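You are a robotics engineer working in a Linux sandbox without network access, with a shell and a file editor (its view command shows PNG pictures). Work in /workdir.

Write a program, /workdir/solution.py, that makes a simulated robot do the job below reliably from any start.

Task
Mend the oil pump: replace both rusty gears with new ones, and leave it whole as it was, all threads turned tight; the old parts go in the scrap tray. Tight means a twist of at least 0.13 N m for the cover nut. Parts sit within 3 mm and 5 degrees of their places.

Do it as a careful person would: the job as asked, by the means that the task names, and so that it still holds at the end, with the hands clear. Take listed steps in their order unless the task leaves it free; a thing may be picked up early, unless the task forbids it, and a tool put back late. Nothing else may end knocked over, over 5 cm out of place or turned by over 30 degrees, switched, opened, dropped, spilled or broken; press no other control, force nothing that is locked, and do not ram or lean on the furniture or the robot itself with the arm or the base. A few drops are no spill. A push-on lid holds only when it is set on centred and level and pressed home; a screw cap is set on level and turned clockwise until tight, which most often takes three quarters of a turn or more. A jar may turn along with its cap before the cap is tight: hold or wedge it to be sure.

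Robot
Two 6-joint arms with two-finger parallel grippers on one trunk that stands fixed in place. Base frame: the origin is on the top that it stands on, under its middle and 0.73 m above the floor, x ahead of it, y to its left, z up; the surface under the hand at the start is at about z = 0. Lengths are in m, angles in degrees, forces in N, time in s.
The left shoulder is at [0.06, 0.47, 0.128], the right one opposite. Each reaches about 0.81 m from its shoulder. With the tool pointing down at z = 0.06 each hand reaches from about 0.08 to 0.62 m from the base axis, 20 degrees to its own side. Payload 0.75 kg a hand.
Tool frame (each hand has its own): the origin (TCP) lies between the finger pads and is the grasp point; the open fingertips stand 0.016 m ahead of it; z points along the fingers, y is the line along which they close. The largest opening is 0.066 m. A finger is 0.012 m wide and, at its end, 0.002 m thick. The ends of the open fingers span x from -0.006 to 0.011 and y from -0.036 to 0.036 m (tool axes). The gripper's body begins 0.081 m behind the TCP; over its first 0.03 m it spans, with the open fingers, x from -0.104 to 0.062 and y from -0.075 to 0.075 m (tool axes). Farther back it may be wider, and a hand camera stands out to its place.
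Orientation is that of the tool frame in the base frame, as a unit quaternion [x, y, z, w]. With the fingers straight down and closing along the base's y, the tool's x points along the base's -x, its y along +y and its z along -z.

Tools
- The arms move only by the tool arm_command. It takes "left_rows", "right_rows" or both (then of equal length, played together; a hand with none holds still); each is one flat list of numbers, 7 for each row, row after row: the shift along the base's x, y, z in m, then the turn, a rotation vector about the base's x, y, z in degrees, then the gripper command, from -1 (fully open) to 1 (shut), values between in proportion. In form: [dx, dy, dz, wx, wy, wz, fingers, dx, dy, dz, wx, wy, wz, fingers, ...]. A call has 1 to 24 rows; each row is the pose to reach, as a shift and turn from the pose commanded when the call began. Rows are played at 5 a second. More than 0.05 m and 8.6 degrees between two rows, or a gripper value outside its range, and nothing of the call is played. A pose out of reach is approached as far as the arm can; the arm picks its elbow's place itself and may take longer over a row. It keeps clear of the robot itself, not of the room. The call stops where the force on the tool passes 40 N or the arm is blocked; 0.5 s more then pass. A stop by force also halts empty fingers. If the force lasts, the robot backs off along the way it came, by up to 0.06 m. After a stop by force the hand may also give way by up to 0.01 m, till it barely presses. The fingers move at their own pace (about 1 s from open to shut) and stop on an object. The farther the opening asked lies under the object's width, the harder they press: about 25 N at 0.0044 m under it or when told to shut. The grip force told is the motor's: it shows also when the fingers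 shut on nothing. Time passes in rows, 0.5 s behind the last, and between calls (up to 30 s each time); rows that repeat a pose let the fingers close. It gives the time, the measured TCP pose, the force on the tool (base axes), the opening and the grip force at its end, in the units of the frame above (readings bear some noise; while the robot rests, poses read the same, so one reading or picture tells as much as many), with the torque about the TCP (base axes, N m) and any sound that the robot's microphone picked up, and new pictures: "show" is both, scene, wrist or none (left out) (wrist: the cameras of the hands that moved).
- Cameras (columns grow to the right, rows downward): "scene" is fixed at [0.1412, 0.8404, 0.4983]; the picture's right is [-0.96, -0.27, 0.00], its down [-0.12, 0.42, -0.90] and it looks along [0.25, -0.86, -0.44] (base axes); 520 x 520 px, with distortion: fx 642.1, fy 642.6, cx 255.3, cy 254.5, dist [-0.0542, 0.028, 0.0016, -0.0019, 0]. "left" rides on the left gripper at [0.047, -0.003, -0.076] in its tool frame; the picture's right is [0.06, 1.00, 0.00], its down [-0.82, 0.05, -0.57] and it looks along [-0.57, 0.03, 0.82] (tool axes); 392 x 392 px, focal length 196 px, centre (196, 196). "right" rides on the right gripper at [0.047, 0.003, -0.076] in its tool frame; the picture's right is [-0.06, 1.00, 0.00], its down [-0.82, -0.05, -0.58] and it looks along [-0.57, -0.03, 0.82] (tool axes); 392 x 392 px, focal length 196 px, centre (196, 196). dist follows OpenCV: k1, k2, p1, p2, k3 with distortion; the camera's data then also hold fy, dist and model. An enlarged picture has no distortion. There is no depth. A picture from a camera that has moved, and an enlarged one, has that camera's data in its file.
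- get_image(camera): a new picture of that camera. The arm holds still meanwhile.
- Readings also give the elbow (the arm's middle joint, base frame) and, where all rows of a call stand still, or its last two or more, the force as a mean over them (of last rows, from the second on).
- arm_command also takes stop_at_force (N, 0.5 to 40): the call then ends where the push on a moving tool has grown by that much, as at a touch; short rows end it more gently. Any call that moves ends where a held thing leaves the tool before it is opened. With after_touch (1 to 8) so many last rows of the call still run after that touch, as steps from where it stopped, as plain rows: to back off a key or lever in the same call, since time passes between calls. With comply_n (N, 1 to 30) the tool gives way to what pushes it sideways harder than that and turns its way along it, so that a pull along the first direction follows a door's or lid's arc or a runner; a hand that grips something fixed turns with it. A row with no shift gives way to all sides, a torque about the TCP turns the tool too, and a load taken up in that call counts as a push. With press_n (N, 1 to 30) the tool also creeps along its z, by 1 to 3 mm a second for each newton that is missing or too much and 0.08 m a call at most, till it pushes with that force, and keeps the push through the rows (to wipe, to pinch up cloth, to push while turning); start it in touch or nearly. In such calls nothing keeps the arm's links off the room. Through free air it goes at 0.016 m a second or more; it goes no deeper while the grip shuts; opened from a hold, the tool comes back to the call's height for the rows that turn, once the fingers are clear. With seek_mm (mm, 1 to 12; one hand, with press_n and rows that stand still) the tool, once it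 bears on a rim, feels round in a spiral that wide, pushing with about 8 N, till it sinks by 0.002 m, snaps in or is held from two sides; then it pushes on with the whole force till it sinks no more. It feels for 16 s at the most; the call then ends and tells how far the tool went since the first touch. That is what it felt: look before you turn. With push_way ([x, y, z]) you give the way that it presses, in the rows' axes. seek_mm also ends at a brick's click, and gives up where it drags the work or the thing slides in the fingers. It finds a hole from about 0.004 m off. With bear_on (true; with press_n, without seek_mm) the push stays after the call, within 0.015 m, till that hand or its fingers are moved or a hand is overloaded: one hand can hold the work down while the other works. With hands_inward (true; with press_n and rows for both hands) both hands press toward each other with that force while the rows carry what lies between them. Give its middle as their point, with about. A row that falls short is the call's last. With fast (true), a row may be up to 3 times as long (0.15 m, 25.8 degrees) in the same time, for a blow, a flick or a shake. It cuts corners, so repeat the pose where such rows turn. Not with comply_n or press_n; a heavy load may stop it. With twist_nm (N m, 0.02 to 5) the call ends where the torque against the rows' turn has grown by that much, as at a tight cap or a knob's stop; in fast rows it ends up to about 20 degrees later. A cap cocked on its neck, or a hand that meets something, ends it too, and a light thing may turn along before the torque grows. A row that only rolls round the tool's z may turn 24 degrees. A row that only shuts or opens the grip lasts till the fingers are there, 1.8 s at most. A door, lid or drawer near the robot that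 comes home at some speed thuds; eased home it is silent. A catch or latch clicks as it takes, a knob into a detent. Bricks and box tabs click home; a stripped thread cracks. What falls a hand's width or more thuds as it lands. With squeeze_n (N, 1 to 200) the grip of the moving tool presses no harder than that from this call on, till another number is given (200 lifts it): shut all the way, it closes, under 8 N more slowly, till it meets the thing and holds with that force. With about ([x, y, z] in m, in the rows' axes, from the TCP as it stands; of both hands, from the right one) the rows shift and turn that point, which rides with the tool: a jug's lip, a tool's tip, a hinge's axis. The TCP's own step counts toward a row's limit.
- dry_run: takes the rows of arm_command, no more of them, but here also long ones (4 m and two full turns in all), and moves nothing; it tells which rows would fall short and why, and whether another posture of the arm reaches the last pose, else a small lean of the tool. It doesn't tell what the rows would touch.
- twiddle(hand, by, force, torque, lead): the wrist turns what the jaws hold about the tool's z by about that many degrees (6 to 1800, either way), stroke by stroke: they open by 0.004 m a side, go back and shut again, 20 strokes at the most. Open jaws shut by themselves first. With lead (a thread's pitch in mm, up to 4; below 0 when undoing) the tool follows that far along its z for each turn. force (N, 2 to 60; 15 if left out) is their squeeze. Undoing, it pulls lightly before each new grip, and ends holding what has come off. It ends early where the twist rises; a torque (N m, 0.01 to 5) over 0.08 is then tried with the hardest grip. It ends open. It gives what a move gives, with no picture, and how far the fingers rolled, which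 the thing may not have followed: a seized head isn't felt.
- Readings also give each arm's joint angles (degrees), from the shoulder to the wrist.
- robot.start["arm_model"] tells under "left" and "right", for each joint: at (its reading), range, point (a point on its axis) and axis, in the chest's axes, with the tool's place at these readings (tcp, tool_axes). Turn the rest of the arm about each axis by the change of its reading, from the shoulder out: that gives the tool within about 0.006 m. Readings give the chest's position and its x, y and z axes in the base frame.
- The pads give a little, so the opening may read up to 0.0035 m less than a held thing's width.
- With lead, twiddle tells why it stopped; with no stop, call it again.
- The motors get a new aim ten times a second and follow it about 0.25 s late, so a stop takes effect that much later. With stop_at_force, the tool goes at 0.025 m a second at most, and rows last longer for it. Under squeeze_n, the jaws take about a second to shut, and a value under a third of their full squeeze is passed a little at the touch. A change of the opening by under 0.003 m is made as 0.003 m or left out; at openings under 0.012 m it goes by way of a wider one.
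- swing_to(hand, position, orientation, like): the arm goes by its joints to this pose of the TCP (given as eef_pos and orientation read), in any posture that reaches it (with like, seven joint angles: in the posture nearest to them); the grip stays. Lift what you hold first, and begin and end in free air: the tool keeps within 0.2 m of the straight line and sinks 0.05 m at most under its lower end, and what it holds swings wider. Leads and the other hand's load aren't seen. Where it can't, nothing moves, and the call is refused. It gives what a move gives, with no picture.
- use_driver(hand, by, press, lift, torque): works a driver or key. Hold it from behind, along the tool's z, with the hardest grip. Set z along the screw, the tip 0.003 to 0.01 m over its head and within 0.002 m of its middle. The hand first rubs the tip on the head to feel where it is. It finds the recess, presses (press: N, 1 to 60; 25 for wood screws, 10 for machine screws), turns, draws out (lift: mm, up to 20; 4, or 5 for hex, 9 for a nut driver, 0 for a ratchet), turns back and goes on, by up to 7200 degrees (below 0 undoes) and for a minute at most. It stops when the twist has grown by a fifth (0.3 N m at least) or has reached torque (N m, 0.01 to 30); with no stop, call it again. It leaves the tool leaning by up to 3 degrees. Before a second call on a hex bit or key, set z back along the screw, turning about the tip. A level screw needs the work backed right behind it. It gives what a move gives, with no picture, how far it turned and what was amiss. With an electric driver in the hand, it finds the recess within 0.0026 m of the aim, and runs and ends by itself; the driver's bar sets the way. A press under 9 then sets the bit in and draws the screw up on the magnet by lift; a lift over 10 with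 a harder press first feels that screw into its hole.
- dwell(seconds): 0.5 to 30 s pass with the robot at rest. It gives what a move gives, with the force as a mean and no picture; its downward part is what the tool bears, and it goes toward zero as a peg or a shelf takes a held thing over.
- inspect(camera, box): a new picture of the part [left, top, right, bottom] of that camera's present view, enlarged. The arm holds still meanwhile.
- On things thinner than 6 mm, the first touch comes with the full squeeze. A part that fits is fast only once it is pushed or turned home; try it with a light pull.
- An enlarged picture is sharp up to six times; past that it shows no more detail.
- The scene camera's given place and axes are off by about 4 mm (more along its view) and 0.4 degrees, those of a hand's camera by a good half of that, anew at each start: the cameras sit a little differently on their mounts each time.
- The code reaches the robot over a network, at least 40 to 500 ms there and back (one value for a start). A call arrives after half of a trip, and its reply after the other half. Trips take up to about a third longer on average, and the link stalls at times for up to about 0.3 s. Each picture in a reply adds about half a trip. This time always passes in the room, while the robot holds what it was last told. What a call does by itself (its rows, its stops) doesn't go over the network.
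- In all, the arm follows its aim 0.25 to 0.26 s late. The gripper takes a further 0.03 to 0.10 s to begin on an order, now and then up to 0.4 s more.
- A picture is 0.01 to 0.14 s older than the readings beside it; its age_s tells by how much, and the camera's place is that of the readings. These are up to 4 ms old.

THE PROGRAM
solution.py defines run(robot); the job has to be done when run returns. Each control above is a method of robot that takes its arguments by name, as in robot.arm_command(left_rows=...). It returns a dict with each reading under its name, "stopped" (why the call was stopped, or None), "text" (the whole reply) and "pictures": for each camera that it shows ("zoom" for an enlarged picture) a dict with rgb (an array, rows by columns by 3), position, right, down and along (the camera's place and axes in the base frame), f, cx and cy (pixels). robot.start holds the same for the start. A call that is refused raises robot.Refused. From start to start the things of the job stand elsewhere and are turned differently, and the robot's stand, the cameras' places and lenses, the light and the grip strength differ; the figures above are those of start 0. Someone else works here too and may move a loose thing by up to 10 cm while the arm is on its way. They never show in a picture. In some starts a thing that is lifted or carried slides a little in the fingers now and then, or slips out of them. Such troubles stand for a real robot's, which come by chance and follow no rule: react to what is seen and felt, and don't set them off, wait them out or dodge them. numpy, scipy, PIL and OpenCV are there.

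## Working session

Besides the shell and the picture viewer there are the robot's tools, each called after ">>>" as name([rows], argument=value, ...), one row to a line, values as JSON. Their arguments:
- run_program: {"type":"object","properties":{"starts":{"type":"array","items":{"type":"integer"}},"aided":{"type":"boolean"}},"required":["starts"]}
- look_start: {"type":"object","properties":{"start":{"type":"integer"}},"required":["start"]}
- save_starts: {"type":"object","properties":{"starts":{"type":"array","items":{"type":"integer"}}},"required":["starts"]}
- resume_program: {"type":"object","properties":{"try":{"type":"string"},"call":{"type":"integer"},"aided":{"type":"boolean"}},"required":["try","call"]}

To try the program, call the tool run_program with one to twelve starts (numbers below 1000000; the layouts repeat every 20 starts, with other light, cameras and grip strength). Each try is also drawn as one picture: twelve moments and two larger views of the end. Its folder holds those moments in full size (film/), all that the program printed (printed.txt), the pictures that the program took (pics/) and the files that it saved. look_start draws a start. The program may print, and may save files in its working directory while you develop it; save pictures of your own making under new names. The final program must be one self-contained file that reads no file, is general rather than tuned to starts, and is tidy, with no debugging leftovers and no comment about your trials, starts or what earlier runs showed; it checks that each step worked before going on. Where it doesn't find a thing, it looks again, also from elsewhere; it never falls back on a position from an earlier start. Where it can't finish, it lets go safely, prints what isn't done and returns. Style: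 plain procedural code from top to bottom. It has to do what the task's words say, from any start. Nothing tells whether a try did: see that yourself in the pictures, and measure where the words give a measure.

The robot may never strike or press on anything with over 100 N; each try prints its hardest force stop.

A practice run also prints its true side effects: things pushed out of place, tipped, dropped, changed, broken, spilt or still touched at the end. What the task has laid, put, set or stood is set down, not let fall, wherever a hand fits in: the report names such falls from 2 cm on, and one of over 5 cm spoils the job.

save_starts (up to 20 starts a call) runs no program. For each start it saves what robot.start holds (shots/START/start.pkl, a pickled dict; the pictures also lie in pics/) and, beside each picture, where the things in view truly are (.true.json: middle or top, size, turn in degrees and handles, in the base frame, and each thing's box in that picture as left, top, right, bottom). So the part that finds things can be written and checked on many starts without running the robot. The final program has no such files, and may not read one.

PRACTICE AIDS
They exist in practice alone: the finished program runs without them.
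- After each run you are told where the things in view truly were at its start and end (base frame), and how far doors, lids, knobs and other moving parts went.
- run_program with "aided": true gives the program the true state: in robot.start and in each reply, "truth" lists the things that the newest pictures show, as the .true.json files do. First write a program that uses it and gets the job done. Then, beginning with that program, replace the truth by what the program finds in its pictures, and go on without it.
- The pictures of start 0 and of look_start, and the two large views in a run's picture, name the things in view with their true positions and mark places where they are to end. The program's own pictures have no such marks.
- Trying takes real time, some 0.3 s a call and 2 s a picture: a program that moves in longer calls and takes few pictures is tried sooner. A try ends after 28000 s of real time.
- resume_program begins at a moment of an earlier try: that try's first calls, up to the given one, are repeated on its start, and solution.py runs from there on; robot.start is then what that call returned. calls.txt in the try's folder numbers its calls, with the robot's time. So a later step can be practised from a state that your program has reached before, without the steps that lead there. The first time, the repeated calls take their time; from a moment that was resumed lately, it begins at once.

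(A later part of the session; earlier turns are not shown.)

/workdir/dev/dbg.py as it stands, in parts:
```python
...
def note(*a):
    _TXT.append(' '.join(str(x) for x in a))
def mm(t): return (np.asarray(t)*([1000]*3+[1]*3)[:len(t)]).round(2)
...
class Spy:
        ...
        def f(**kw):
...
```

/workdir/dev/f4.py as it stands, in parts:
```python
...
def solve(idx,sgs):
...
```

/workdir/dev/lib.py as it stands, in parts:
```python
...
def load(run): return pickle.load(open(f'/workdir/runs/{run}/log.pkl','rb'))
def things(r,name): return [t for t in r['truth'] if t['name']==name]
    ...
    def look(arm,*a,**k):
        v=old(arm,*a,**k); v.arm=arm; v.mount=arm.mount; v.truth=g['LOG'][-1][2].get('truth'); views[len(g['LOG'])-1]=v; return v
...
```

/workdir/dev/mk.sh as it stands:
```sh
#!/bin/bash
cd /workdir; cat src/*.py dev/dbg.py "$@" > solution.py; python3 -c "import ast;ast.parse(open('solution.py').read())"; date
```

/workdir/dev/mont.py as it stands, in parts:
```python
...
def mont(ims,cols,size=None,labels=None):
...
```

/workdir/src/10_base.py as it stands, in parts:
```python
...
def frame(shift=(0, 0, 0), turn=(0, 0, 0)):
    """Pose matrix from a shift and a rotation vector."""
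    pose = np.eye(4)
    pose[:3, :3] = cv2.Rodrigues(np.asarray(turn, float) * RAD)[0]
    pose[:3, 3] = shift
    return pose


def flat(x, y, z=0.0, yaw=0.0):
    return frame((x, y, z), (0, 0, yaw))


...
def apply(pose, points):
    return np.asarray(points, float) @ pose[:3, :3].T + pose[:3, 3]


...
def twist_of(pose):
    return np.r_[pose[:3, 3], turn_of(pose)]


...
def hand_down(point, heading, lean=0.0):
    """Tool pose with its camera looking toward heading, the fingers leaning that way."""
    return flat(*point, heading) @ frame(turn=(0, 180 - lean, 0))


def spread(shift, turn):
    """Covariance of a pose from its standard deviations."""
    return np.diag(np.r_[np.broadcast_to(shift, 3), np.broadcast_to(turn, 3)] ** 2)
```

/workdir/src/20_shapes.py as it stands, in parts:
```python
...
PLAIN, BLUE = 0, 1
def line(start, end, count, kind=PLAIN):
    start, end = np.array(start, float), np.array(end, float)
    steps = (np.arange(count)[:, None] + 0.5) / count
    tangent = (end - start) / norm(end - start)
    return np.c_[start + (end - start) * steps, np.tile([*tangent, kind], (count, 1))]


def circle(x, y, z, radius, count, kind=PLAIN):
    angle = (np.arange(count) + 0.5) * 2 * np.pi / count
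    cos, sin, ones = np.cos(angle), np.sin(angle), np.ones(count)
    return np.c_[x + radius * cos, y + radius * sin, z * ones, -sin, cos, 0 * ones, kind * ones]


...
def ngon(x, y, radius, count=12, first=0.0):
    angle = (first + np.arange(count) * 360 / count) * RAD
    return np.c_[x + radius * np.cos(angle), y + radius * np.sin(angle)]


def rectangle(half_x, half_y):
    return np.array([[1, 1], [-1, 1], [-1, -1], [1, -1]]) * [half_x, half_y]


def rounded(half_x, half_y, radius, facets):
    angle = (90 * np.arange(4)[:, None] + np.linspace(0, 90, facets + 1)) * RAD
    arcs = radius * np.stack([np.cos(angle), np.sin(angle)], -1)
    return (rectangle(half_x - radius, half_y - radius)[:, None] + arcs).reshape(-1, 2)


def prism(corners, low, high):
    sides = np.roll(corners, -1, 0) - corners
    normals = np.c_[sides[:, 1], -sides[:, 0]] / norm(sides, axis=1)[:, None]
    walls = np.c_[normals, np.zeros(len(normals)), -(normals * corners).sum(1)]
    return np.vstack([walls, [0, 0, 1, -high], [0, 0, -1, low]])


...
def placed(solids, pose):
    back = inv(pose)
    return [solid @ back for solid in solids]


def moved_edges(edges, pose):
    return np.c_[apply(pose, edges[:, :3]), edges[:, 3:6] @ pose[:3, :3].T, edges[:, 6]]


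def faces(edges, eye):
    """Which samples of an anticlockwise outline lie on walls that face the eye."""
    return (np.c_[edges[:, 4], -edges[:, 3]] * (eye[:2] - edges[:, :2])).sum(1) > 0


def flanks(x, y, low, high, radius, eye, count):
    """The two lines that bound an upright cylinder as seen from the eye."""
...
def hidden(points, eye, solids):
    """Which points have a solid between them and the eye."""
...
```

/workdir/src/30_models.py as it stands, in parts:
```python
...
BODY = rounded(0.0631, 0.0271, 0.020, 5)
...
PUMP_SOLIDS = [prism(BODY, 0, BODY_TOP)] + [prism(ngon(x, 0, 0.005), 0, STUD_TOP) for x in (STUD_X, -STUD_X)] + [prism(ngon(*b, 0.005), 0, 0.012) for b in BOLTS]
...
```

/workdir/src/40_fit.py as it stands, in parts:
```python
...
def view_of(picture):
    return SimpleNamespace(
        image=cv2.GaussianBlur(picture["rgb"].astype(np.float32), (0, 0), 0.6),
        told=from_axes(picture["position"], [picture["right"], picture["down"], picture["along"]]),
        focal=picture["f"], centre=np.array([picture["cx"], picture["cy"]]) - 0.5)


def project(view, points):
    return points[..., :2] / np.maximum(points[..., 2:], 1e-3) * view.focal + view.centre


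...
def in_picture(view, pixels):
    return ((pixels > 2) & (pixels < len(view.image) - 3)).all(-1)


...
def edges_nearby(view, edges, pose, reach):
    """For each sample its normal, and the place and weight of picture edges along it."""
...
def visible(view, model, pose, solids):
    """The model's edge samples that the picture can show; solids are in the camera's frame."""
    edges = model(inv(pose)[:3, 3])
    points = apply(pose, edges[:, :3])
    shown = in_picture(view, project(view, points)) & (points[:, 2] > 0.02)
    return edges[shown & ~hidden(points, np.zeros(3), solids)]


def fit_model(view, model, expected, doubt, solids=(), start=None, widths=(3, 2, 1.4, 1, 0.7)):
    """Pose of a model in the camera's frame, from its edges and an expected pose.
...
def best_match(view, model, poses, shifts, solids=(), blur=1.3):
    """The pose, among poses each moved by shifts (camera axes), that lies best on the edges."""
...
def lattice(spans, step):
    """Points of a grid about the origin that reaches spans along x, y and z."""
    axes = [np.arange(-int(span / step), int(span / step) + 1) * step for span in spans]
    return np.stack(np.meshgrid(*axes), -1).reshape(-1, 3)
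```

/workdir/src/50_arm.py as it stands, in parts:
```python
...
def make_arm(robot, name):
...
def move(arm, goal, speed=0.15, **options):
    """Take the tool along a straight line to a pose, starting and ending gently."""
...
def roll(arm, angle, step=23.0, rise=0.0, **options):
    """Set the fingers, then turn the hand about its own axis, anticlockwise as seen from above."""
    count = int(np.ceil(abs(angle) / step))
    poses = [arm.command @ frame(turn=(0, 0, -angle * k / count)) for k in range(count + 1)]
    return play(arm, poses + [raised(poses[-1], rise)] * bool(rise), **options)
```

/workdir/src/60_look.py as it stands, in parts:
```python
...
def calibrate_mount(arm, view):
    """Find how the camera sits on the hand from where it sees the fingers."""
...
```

View /workdir/tmp/a.png

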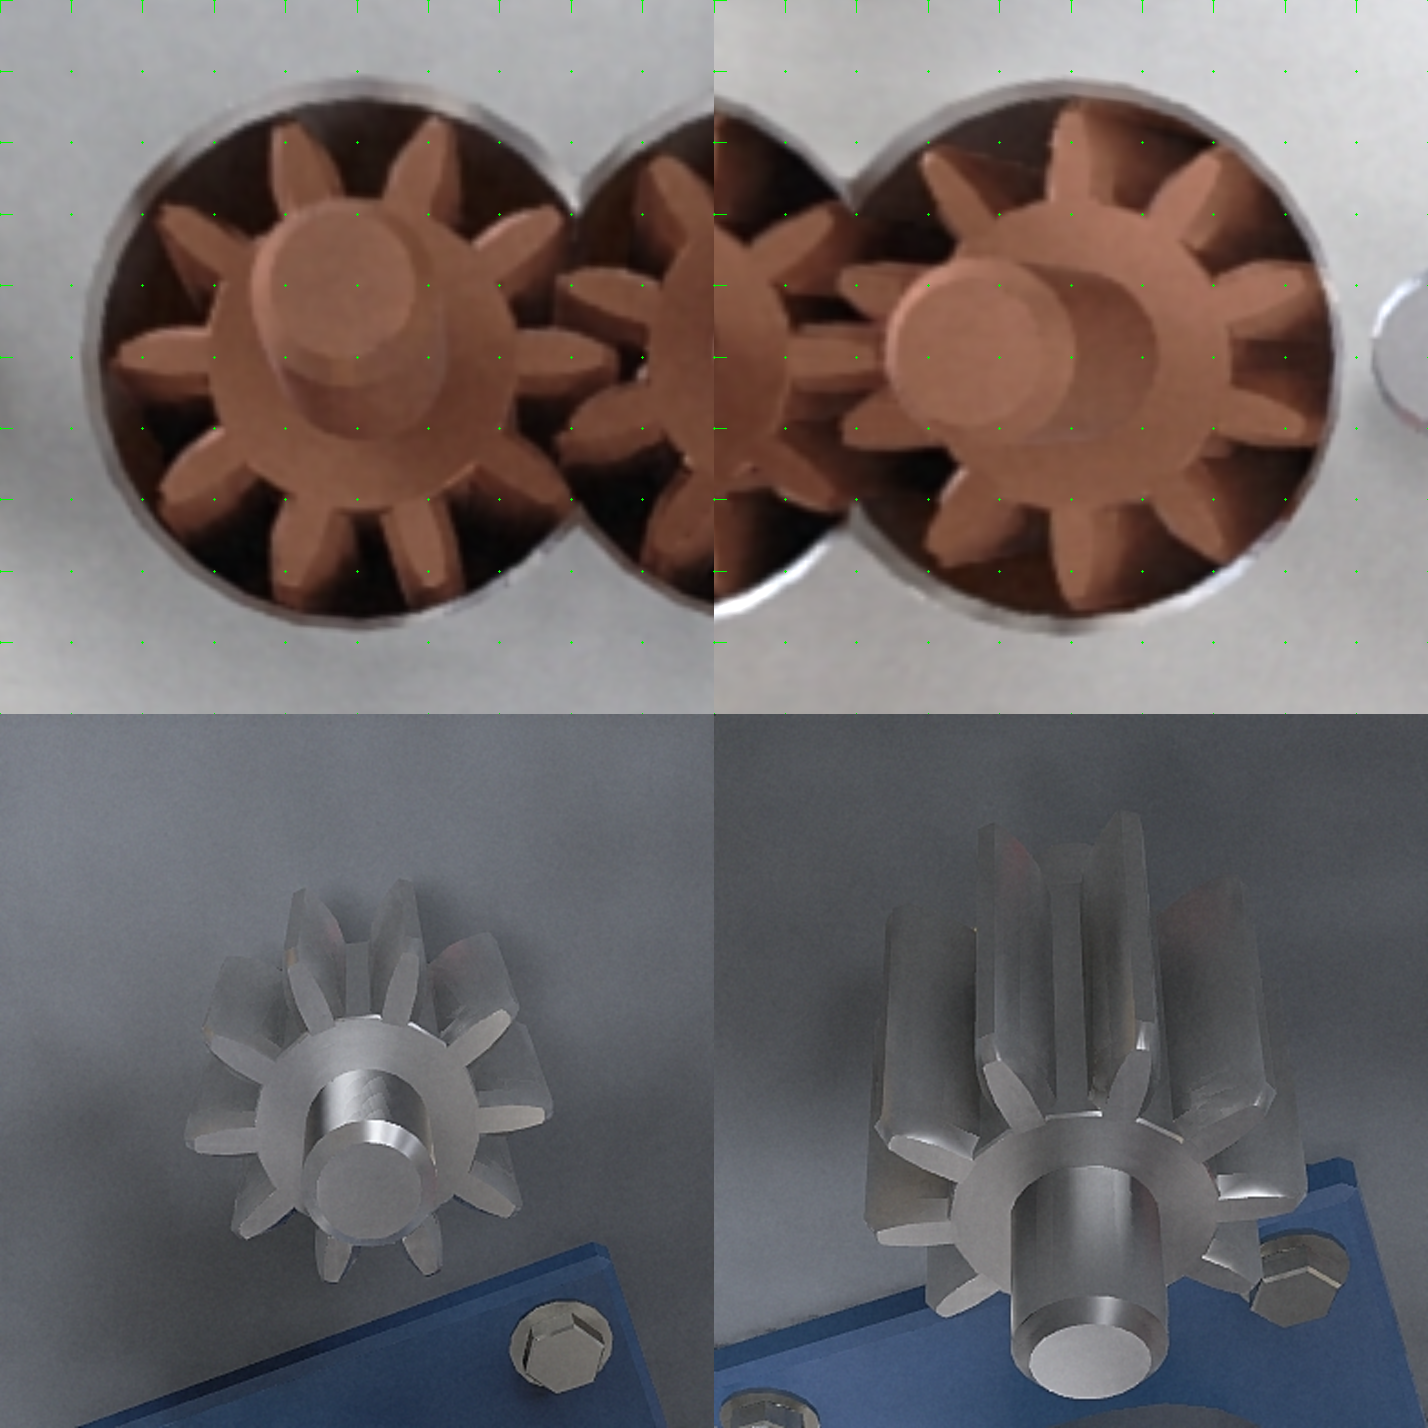

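```bash
cd /workdir/dev && cat >> lib.py <<'E'
def bundle(items,make,params,free=None,widths=(3,2,1.4,1,.7,.7),prior=1.0):
    """items: (view, expected pose in camera, doubt, solids); make(params)(eye)-> edges (unfiltered), mask"""
    params=dict(params); free=free or list(params); p0=dict(params); poses=[it[1] for it in items]; K=len(free)
    for width in widths:
        H=np.eye(K)/prior**2; b=np.array([(p0[k]-params[k])/prior**2 for k in free]); fs=[]
        for n,(v,exp,doubt,solids) in enumerate(items):
            def model(eye): e,m=make(params)(eye); return e[m]
            poses[n],cov,f=fit_model(v,model,exp,doubt,solids,poses[n],(width,)); fs.append(round(f,2)); pose=poses[n]; eye=inv(pose)[:3,3]
            e,m=make(params)(eye); pts=apply(pose,e[:,:3]); m=m&in_picture(v,project(v,pts))&~hidden(pts,np.zeros(3),solids); e=e[m]
            nr,pl,w=edges_nearby(v,e,pose,int(3*width+1)); f=lambda e,p:(nr*project(v,apply(p,e[:,:3]))).sum(1)
            r0=f(e,pose); ms=pl-r0[:,None]; vo=w*np.exp(-.5*(ms/width)**2); t=vo.sum(1); miss=(vo*ms).sum(1)/(t+1e-12); W=t/(t+.15)
            A=np.array([(f(make({**params,k:params[k]+.01})(eye)[0][m],pose)-r0)/.01 for k in free]).T
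            st=np.array([1e-5]*3+[.01]*3); B=np.array([(f(e,pose@frame(*(np.eye(6)[j]*st).reshape(2,3)))-r0)/st[j] for j in range(6)]).T
            Hb=inv(B.T*W@B+inv(doubt)); C=A.T*W@B
            H+=A.T*W@A-C@Hb@C.T; b+=A.T*W@miss-C@Hb@(B.T*W@miss-inv(doubt)@twist_of(inv(exp)@pose))
        d=np.linalg.solve(H,b)
        for k,x in zip(free,d): params[k]+=x
    sd=np.sqrt(np.diag(inv(H)))
    print(' '.join(f'{k}={params[k]:.2f}({s:.2f})' for k,s in zip(free,sd)),fs)
    return params,poses
def true_pose(t,P,height):
    return inv(P)@flat(t['centre'][0],t['centre'][1],t['centre'][2]-height/2,t['yaw'])
def show(items,poses,make,params,cols=3,size=520,crop=True):
    ims=[]
    for (v,_,_,solids),pose in zip(items,poses):
        def model(eye): e,m=make(params)(eye); return e[m]
        e=visible(v,model,pose,solids); px=project(v,apply(pose,e[:,:3])); c=(px.min(0)+px.max(0))/2; h=(px.max(0)-px.min(0)).max()*.6; s=size/2/h
        im=cv2.warpAffine(np.clip(v.image[...,::-1]*1.3,0,255).astype(np.uint8),np.array([[s,0,size/2-s*c[0]],[0,s,size/2-s*c[1]]]),(size,size),flags=cv2.INTER_CUBIC)
        for p in (px-c)*s+size/2: cv2.circle(im,(int(round(p[0])),int(round(p[1]))),1,(0,255,0),-1)
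        ims.append(im)
    cv2.imwrite('/workdir/tmp/a.png',mont(ims,cols))
E
cat > f5.py <<'E'
from lib import *
V=pickle.load(open('../tmp/v012.pkl','rb')); L=load('012_start3')
cv=things(L[0][2],'pump cover')[0]; P=flat(*cv['centre'][:2],0,cv['yaw'])
def S(p): return SimpleNamespace(**{k:v/1000 for k,v in p.items()})
def gear(p):
    p=S(p)
    half=[(p.r0,p.w0),(.0138,p.w1),(p.r2,p.w2)]; tooth=np.array([(r,-w) for r,w in half]+half[::-1])
    cs=np.vstack([apply(flat(0,0,0,36*k),np.c_[tooth,np.zeros(6)])[:,:2] for k in range(10)])
    face=np.vstack([line([*a,p.face],[*b,p.face],n) for a,b,n in zip(cs,np.roll(cs,-1,0),[2,2,1,2,2,2]*10)])
    solids=[prism(ngon(0,0,.006,16),0,.053),prism(ngon(0,0,.0112,20),.012,.039)]+[s for k in range(5) for s in placed([prism(np.array([[.0175,-.0005],[.0175,.0005],[.0138,.0017],[-.0138,.0017],[-.0175,.0005],[-.0175,-.0005],[-.0138,-.0017],[.0138,-.0017]]),.013,.039)],flat(0,0,0,36*k))]
    def m(eye):
        tips=np.vstack([moved_edges(line([p.r3,s*p.w3,.015],[p.r3,s*p.w3,.037],5),flat(0,0,0,36*k)) for k in range(10) for s in(1,-1)])
        e=np.vstack([face,circle(0,0,p.top,p.rt,20),circle(0,0,p.ch,p.rs,20),circle(0,0,p.face,p.rs,20),flanks(0,0,.041,.052,p.rs,eye,6),tips])
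        return e,~hidden(e[:,:3],eye,solids)
    return m
def nut(p):
    p=S(p); hexa=ngon(0,0,p.rh,6,30)
    solids=[prism(ngon(0,0,.0097,6,30),0,.0100),prism(ngon(0,0,.0078,16),0,.0118)]
    def m(eye):
        e=np.vstack([circle(0,0,p.top,p.ro,28),circle(0,0,p.top,p.ri,20),circle(0,0,p.zf,p.rf,32)]+[line([*a,p.zh],[*b,p.zh],4) for a,b in zip(hexa,np.roll(hexa,-1,0))]+[line([*a,.004],[*a,.0095],3) for a in hexa])
        return e,~hidden(e[:,:3],eye,solids)
    return m
def cover(p):
    p=S(p); o=rounded(p.a,p.b,p.r,5)
    def ol(z): return np.vstack([line([*a,z],[*b,z],n) for a,b,n in zip(o,np.roll(o,-1,0),([2]*5+[22]+[2]*5+[4])*2)])
    def m(eye):
        foot=ol(p.foot)
        e=np.vstack([ol(p.top),foot]+[circle(s*x,0,z,r,20) for s in(1,-1) for x,z,r in((p.gx,p.top,p.go),(p.gx,p.gz,p.gi),(p.sx,p.top,p.so),(p.sx,p.sz,p.si))])
        k=np.ones(len(e),bool); k[len(foot):2*len(foot)]=faces(foot,eye); return e,k
    return m
def pump(p):
    p=S(p); o=rounded(p.a,p.b,p.r,5)
    def ol(z,k=PLAIN): return np.vstack([line([*a,z],[*b,z],n,k) for a,b,n in zip(o,np.roll(o,-1,0),([2]*5+[22]+[2]*5+[4])*2)])
    def m(eye):
        pl=rectangle(p.px,p.py); rc=lambda z:np.vstack([line([*a,z],[*b,z],n,BLUE) for a,b,n in zip(pl,np.roll(pl,-1,0),(40,20,40,20))])
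        foot,rim,wall=rc(.0004),rc(p.pz),ol(p.wz,BLUE)
        bores=np.vstack([circle(s*p.gx,0,z,r,36)[np.abs(s*.0153+circle(0,0,0,.0184,36)[:,0])*1>0][s*(s*.0153+circle(0,0,0,.0184,36)[:,0])>.002] for s in(1,-1) for z,r in((p.top,p.bo),(p.bz,p.bi))])
        rest=np.vstack([ol(p.top),bores]+[circle(*b,p.wh,p.wr,16,BLUE) for b in rectangle(p.bx,p.by)]+[circle(x,0,p.st,p.sr,16) for x in(p.sx,-p.sx)])
        e=np.vstack([foot,rim,wall,rest]); k=np.r_[faces(foot,eye),~faces(rim,eye),faces(wall,eye),np.ones(len(rest),bool)]
        return e,k&~hidden(e[:,:3],eye,[prism(BODY,0,.0505)]+PUMP_SOLIDS[1:])
    return m
def item(i,name,h,near,d=(.002,1),rot=None):
    v=V[i]; t=min([true_pose(t,P,h) for t in v.truth if t['name']==name],key=lambda T:norm(T[:2,3]-near))
    return (v,inv(v.pose)@t,spread(*d),v.fingers)
def pre(items,make,par,span=.003):
    out=[]
    for v,e,d,s in items:
        def model(eye): e,m=make(par)(eye); return e[m]
        out.append((v,best_match(v,model,[e],lattice([span]*3,.0005),s)[0],d,s))
    return out
w=sys.argv[1]
if w=='gear':
    par=dict(r0=10.8,w0=1.2,w1=1.4,r2=17.2,w2=.55,face=40,top=54,rt=4.8,ch=52.8,rs=6,r3=17.9,w3=.8)
    its=[item(i,'rusty gear',.054,(x,0),(.001,.5)) for i,x in((108,.015),(108,-.015),(111,.015))]
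    L6=load('006_start3')
    for i in(9,13):
        v=view_of(L6[i][2]['pictures']['zoom']); t=min(things(L6[i][2],'bright gear'),key=lambda t:abs(t['centre'][1]+.163)); T=inv(v.told)@true_pose(t,np.eye(4),.054)
        def model(eye): e,m=gear(par)(eye); return e[m]
        T=best_match(v,model,[T@flat(0,0,0,y) for y in range(-18,18,4)],lattice([.014,.014,.009],.0012),blur=2.5)[0]; its.append((v,T,spread(.003,3),[]))
    par,ps=bundle(its,gear,par,[k for k in par if k not in('face','rs')]); show(its,ps,gear,par)
if w=='nut':
    par=dict(rh=9.8,top=11.9,ro=7.8,ri=5.2,zf=1.5,rf=10.8,zh=10.5)
    its=pre([item(i,'cover nut',.012,n) for i,n in((31,(.05,0)),(77,(-.05,0)),(39,(.1,.09)),(85,(.05,.09)))],nut,par)
    par,ps=bundle(its,nut,par,[k for k in par if k not in('top','rh')]); show(its,ps,nut,par,2)
if w=='cover':
    par=dict(a=63,b=27,r=20,top=14,foot=0,gx=15.3,go=7.8,gz=12.6,gi=6.3,sx=49,so=7,sz=12.6,si=5.5)
    its=pre([item(i,'pump cover',.014,(0,0)) for i in(91,96,99,104,88)],cover,par)
    par,ps=bundle(its,cover,par,[k for k in par if k not in('top','sx')]); show(its,ps,cover,par)
if w=='pump':
    par=dict(a=63,b=27,r=20,top=52,px=92.2,py=48.1,pz=5.2,wz=5.6,gx=15.3,bo=19.4,bz=51,bi=18.4,wh=7.5,wr=7.26,bx=82.3,by=38.2,st=81,sr=3.9,sx=49)
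    its=[(V[i],inv(V[i].pose),spread(.002,.5),V[i].fingers) for i in(107,108,110,111)]
    par,ps=bundle(its,pump,par,[k for k in par if k not in('top','sx')]); show(its,ps,pump,par,2,700)
E
python3 f5.py gear; cp ../tmp/a.png ../tmp/g.png; python3 f5.py nut; cp ../tmp/a.png ../tmp/n.png;  python3 f5.py pump; cp ../tmp/a.png ../tmp/p.png; python3 f5.py cover
```

```text
r0=10.98(0.04) w0=1.33(0.04) w1=1.37(0.03) r2=16.96(0.05) w2=0.82(0.04) top=54.02(0.08) rt=4.60(0.03) ch=52.61(0.08) r3=17.97(0.05) w3=0.75(0.03) [np.float64(0.62), np.float64(0.64), np.float64(0.58), np.float64(0.64), np.float64(0.67)]
ro=7.87(0.03) ri=5.66(0.03) zf=1.15(0.22) rf=10.78(0.05) zh=10.88(0.07) [np.float64(0.82), np.float64(0.8), np.float64(0.78), np.float64(0.79)]
a=63.11(0.11) b=27.18(0.05) r=20.11(0.19) px=92.35(0.21) py=48.21(0.12) pz=5.13(0.33) wz=6.39(0.80) gx=15.33(0.04) bo=18.11(0.04) bz=51.44(0.13) bi=18.16(0.04) wh=7.55(0.36) wr=7.23(0.05) bx=82.35(0.17) by=38.23(0.12) st=80.74(0.18) sr=3.82(0.04) [np.float64(0.78), np.float64(0.78), np.float64(0.8), np.float64(0.8)]
a=63.30(0.09) b=27.38(0.04) r=20.34(0.19) foot=0.00(1.00) gx=15.19(0.04) go=6.19(0.03) gz=13.57(0.12) gi=6.20(0.03) so=6.88(0.03) sz=13.31(0.12) si=5.30(0.03) [np.float64(0.72), np.float64(0.75), np.float64(0.7), np.float64(0.72), np.float64(0.8)]
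```

View /workdir/tmp/g.png

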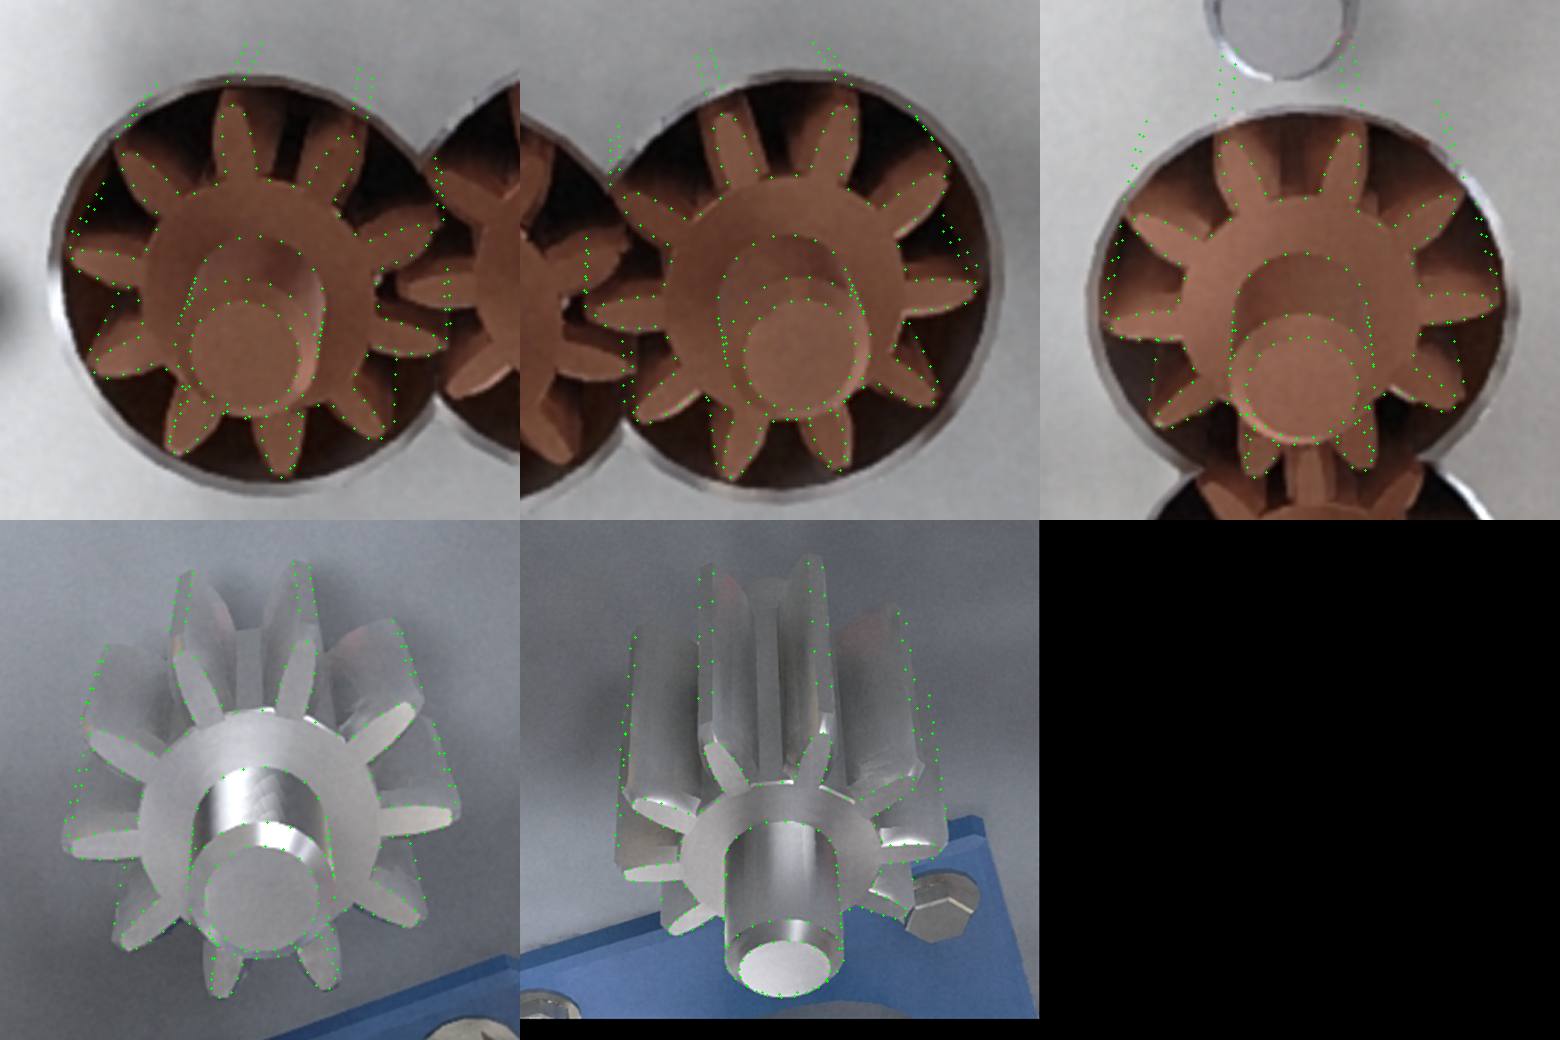

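```bash
cd /workdir && python3 - <<'E'
import cv2,numpy as np
a=cv2.imread('tmp/a.png');n=cv2.imread('tmp/n.png')
a[520:,1040:]=cv2.resize(n,(520,520),interpolation=cv2.INTER_AREA); cv2.imwrite('tmp/a.png',a)
E
```

```text
(no output)
```

View /workdir/tmp/a.png

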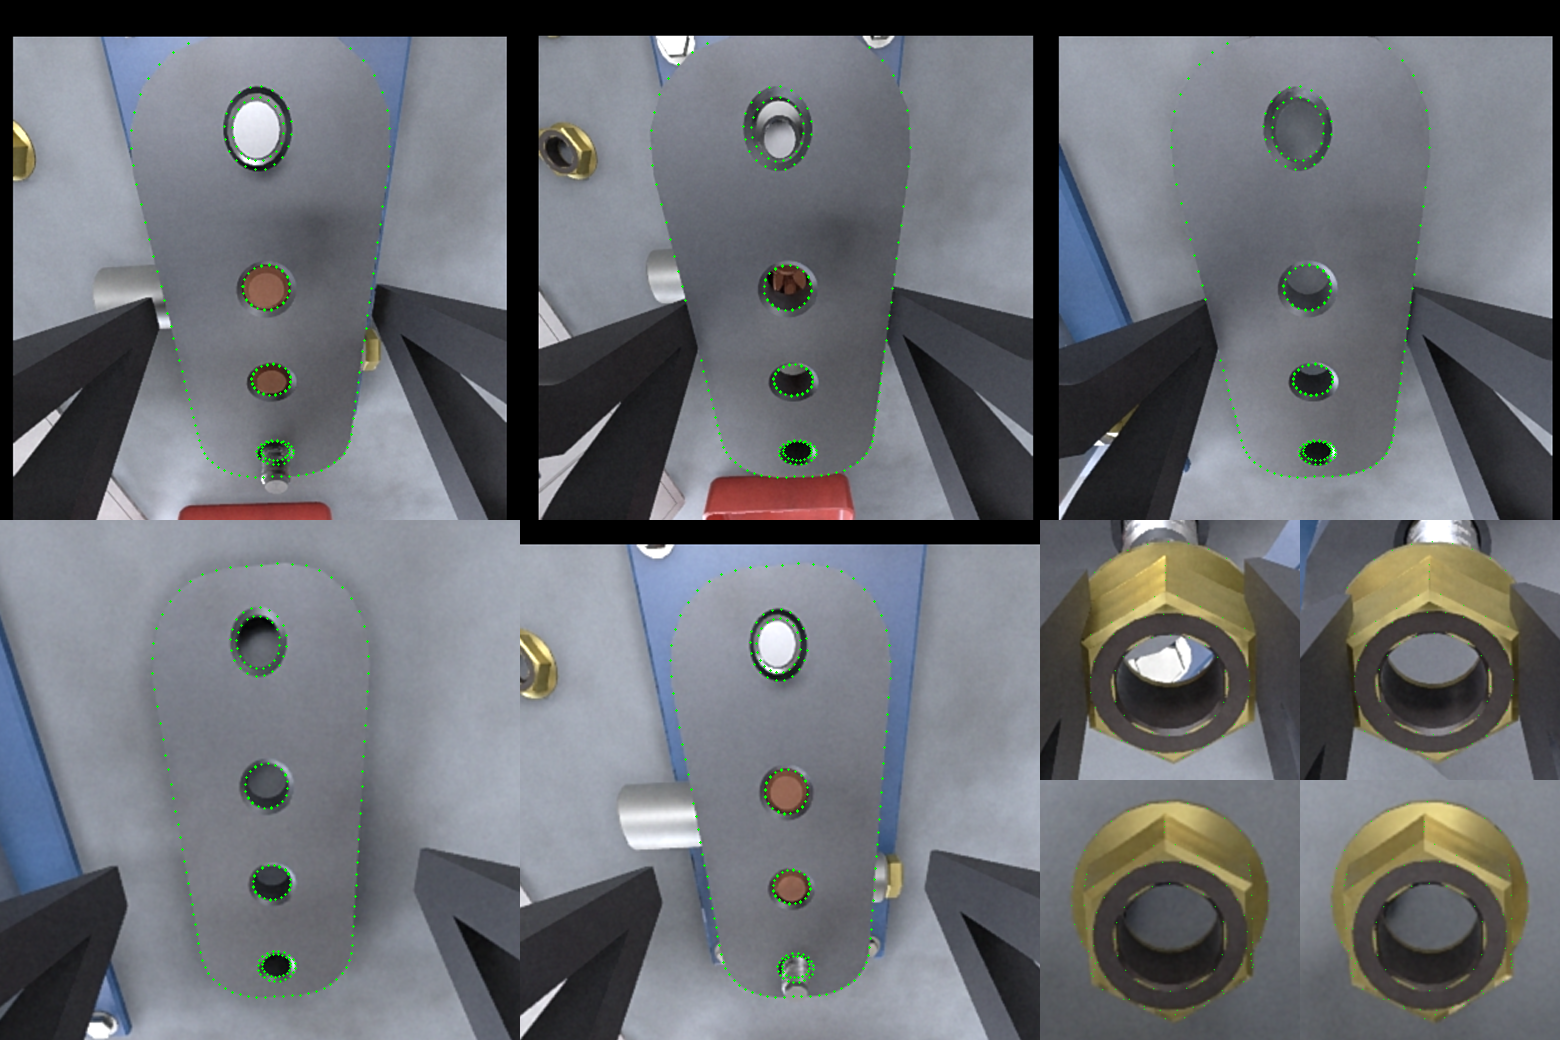

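```bash
cd /workdir
cd dev; python3 - <<'E'
from lib import *
import json
im=np.full((900,1500,3),255,np.uint8)
f=lambda x,y:(int(750-y*1100),int(800-x*1100))
for s in range(20):
    T={}
    for j in glob.glob(f'../shots/{s}/pics/*.true.json'):
        d=json.load(open(j)); d=d['things'] if isinstance(d,dict) and 'things' in d else d
        for t in d: T[(t['name'],tuple(t['centre']))]=t
    for t in T.values():
        p=flat(*t['centre'][:2],0,t['yaw']); col={'bright gear':(0,0,255),'pump cover':(0,0,0),'leaflet':(200,150,0),'gear board':(0,170,220),'scrap tray':(200,150,255)}.get(t['name'])
        if not col: continue
        if t['name']=='bright gear': cv2.circle(im,f(*t['centre'][:2]),20,col); cv2.putText(im,str(s),f(t['centre'][0]-.004,t['centre'][1]+.008),0,.45,col)
        else:
            c=apply(p,np.c_[rectangle(t['size'][0]/2,t['size'][1]/2),np.zeros(4)]); cv2.polylines(im,[np.array([f(*q[:2]) for q in c])],True,col)
for x in np.arange(0,.71,.1):
    for y in np.arange(-.6,.61,.1): cv2.circle(im,f(x,y),2,(0,150,0),-1)
for p in((0,0),(.06,.47),(.06,-.47)): cv2.circle(im,f(*p),8,(0,150,0),-1)
a=mont([cv2.imread(f'../shots/{s}/pics/000_scene.png') for s in range(20)],10,150)
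cv2.imwrite('../tmp/a.png',np.vstack([im,a]))
E
```

```text
Traceback (most recent call last):
  File "<stdin>", line 9, in <module>
KeyError: 'centre'
```

View /workdir/tmp/a.png

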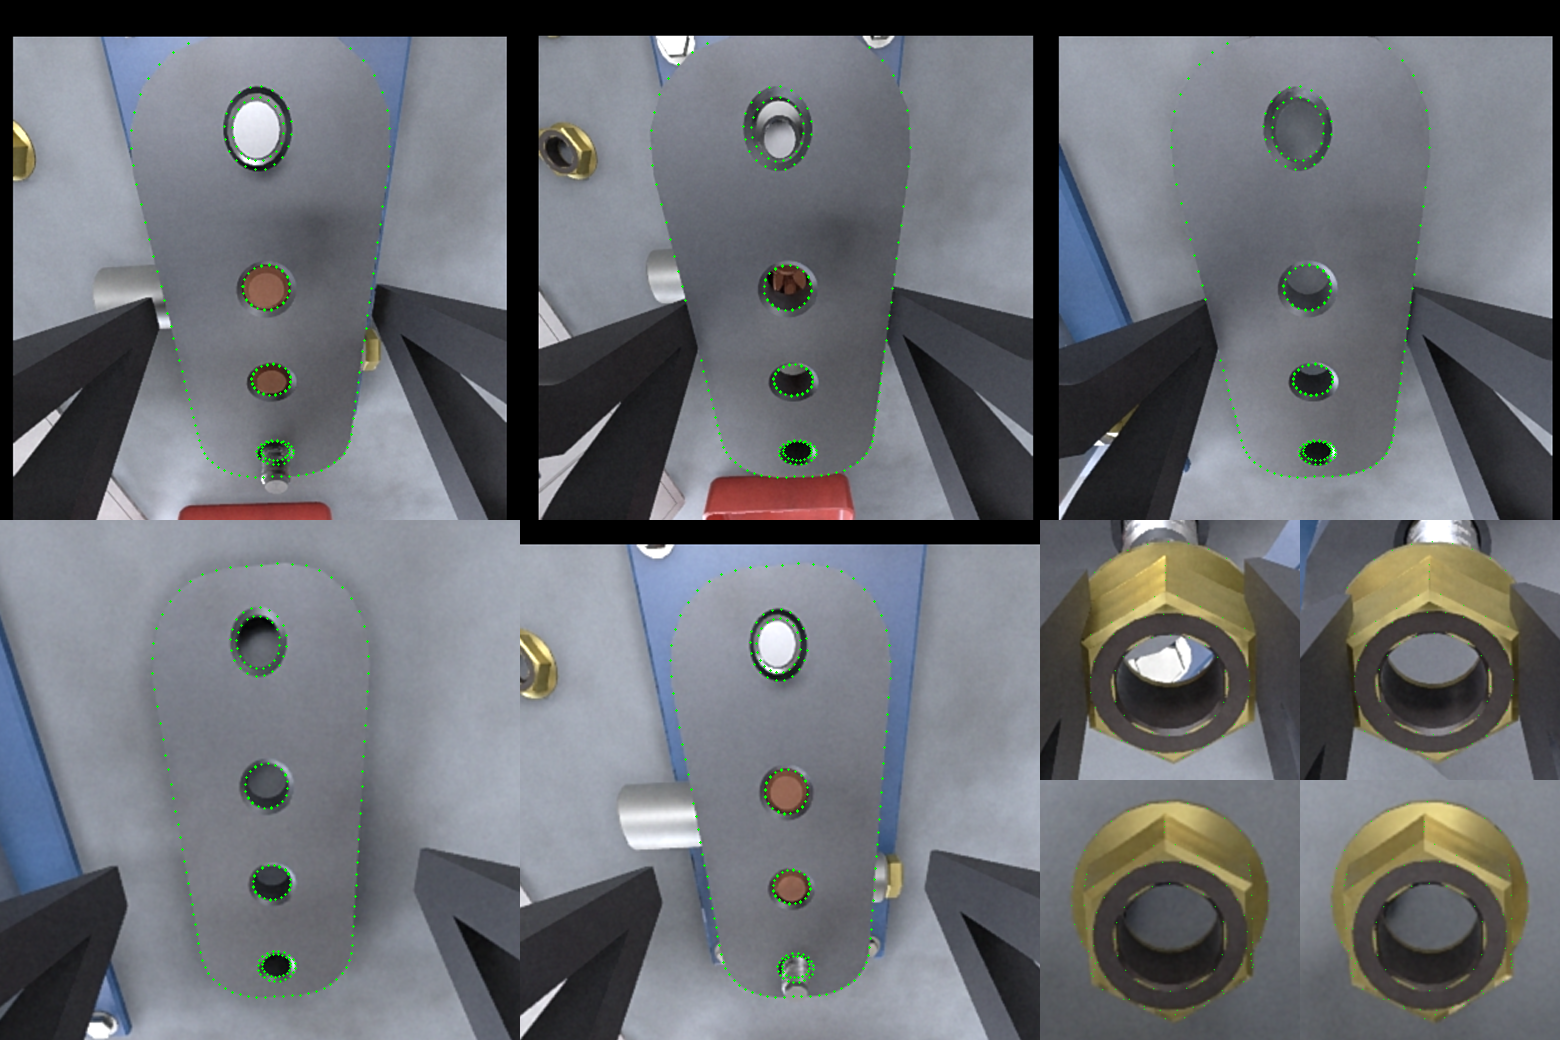

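```bash
cd /workdir/dev; cat > map.py <<'E'
from lib import *
import json
im=np.full((720,1200,3),255,np.uint8)
f=lambda x,y:(int(560-y*1000),int(660-x*1000))
for s in range(20):
    T={}
    for j in glob.glob(f'../shots/{s}/pics/*.true.json'):
        d=json.load(open(j)); d=d['things'] if isinstance(d,dict) and 'things' in d else d
        for t in d:
            if 'centre' in t: T[(t['name'],tuple(t['centre']))]=t
    for t in T.values():
        p=flat(*t['centre'][:2],0,t['yaw']); col={'bright gear':(0,0,255),'pump cover':(0,0,0),'leaflet':(200,150,0),'gear board':(0,170,220),'scrap tray':(200,150,255)}.get(t['name'])
        if not col: continue
        if t['name']=='bright gear': cv2.circle(im,f(*t['centre'][:2]),18,col); cv2.putText(im,str(s),f(t['centre'][0]-.004,t['centre'][1]+.008),0,.45,col)
        else:
            c=apply(p,np.c_[rectangle(t['size'][0]/2,t['size'][1]/2),np.zeros(4)]); cv2.polylines(im,[np.array([f(*q[:2]) for q in c])],True,col)
for x in np.arange(0,.71,.1):
    for y in np.arange(-.6,.61,.1): cv2.circle(im,f(x,y),2,(0,150,0),-1)
for p in((0,0),(.06,.47),(.06,-.47)): cv2.circle(im,f(*p),8,(0,150,0),-1)
a=mont([cv2.imread(f'../shots/{s}/pics/000_scene.png') for s in range(20)],10,120)
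cv2.imwrite('../tmp/b.png',np.vstack([im,a]))
E
python3 map.py
```

```text
(no output)
```

View /workdir/tmp/b.png

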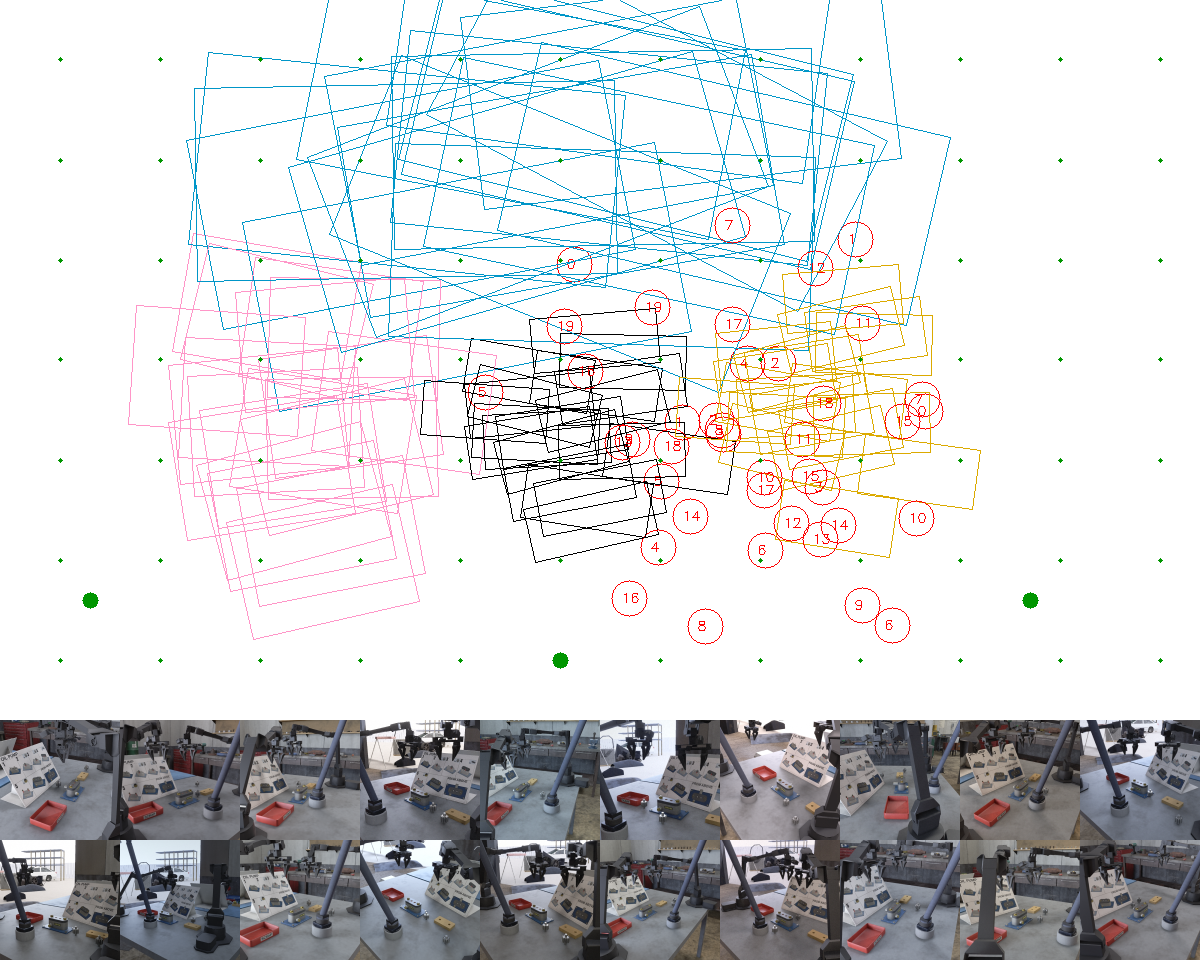

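```bash
cd /workdir
cat > dev/e9.py <<'E'
def experiment(robot):
    st=robot.start
    arms={h:make_arm(robot,h) for h in('left','right')}
    for h,a in arms.items(): note(h,'mount',calibrate_mount(a,view_of(st['pictures'][h])),mm(a.mount[:3,3]-a.told_mount[:3,3]))
    L,R=arms['left'],arms['right']
    for a,y,shoot in((L,.3,1),(R,-.1,1),(R,-.3,1),(L,.1,1)):
        move(a,hand_down((.24,y,.28),-90*np.sign(y)),speed=.2); note(robot.t)
        for box in((0,0,392,392),(0,0,220,220),(172,0,392,220)): look(a,box)
    a=R
    for ang,step in((120,60),(-240,60),(240,70)):
        t=robot.t
        try: roll(a,ang,step,fast=True); note('fast',ang,step,robot.t-t,a.joints)
        except robot.Refused as e: note('refused',e)
E
dev/mk.sh dev/e9.py
```

```text
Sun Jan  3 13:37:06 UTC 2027
```

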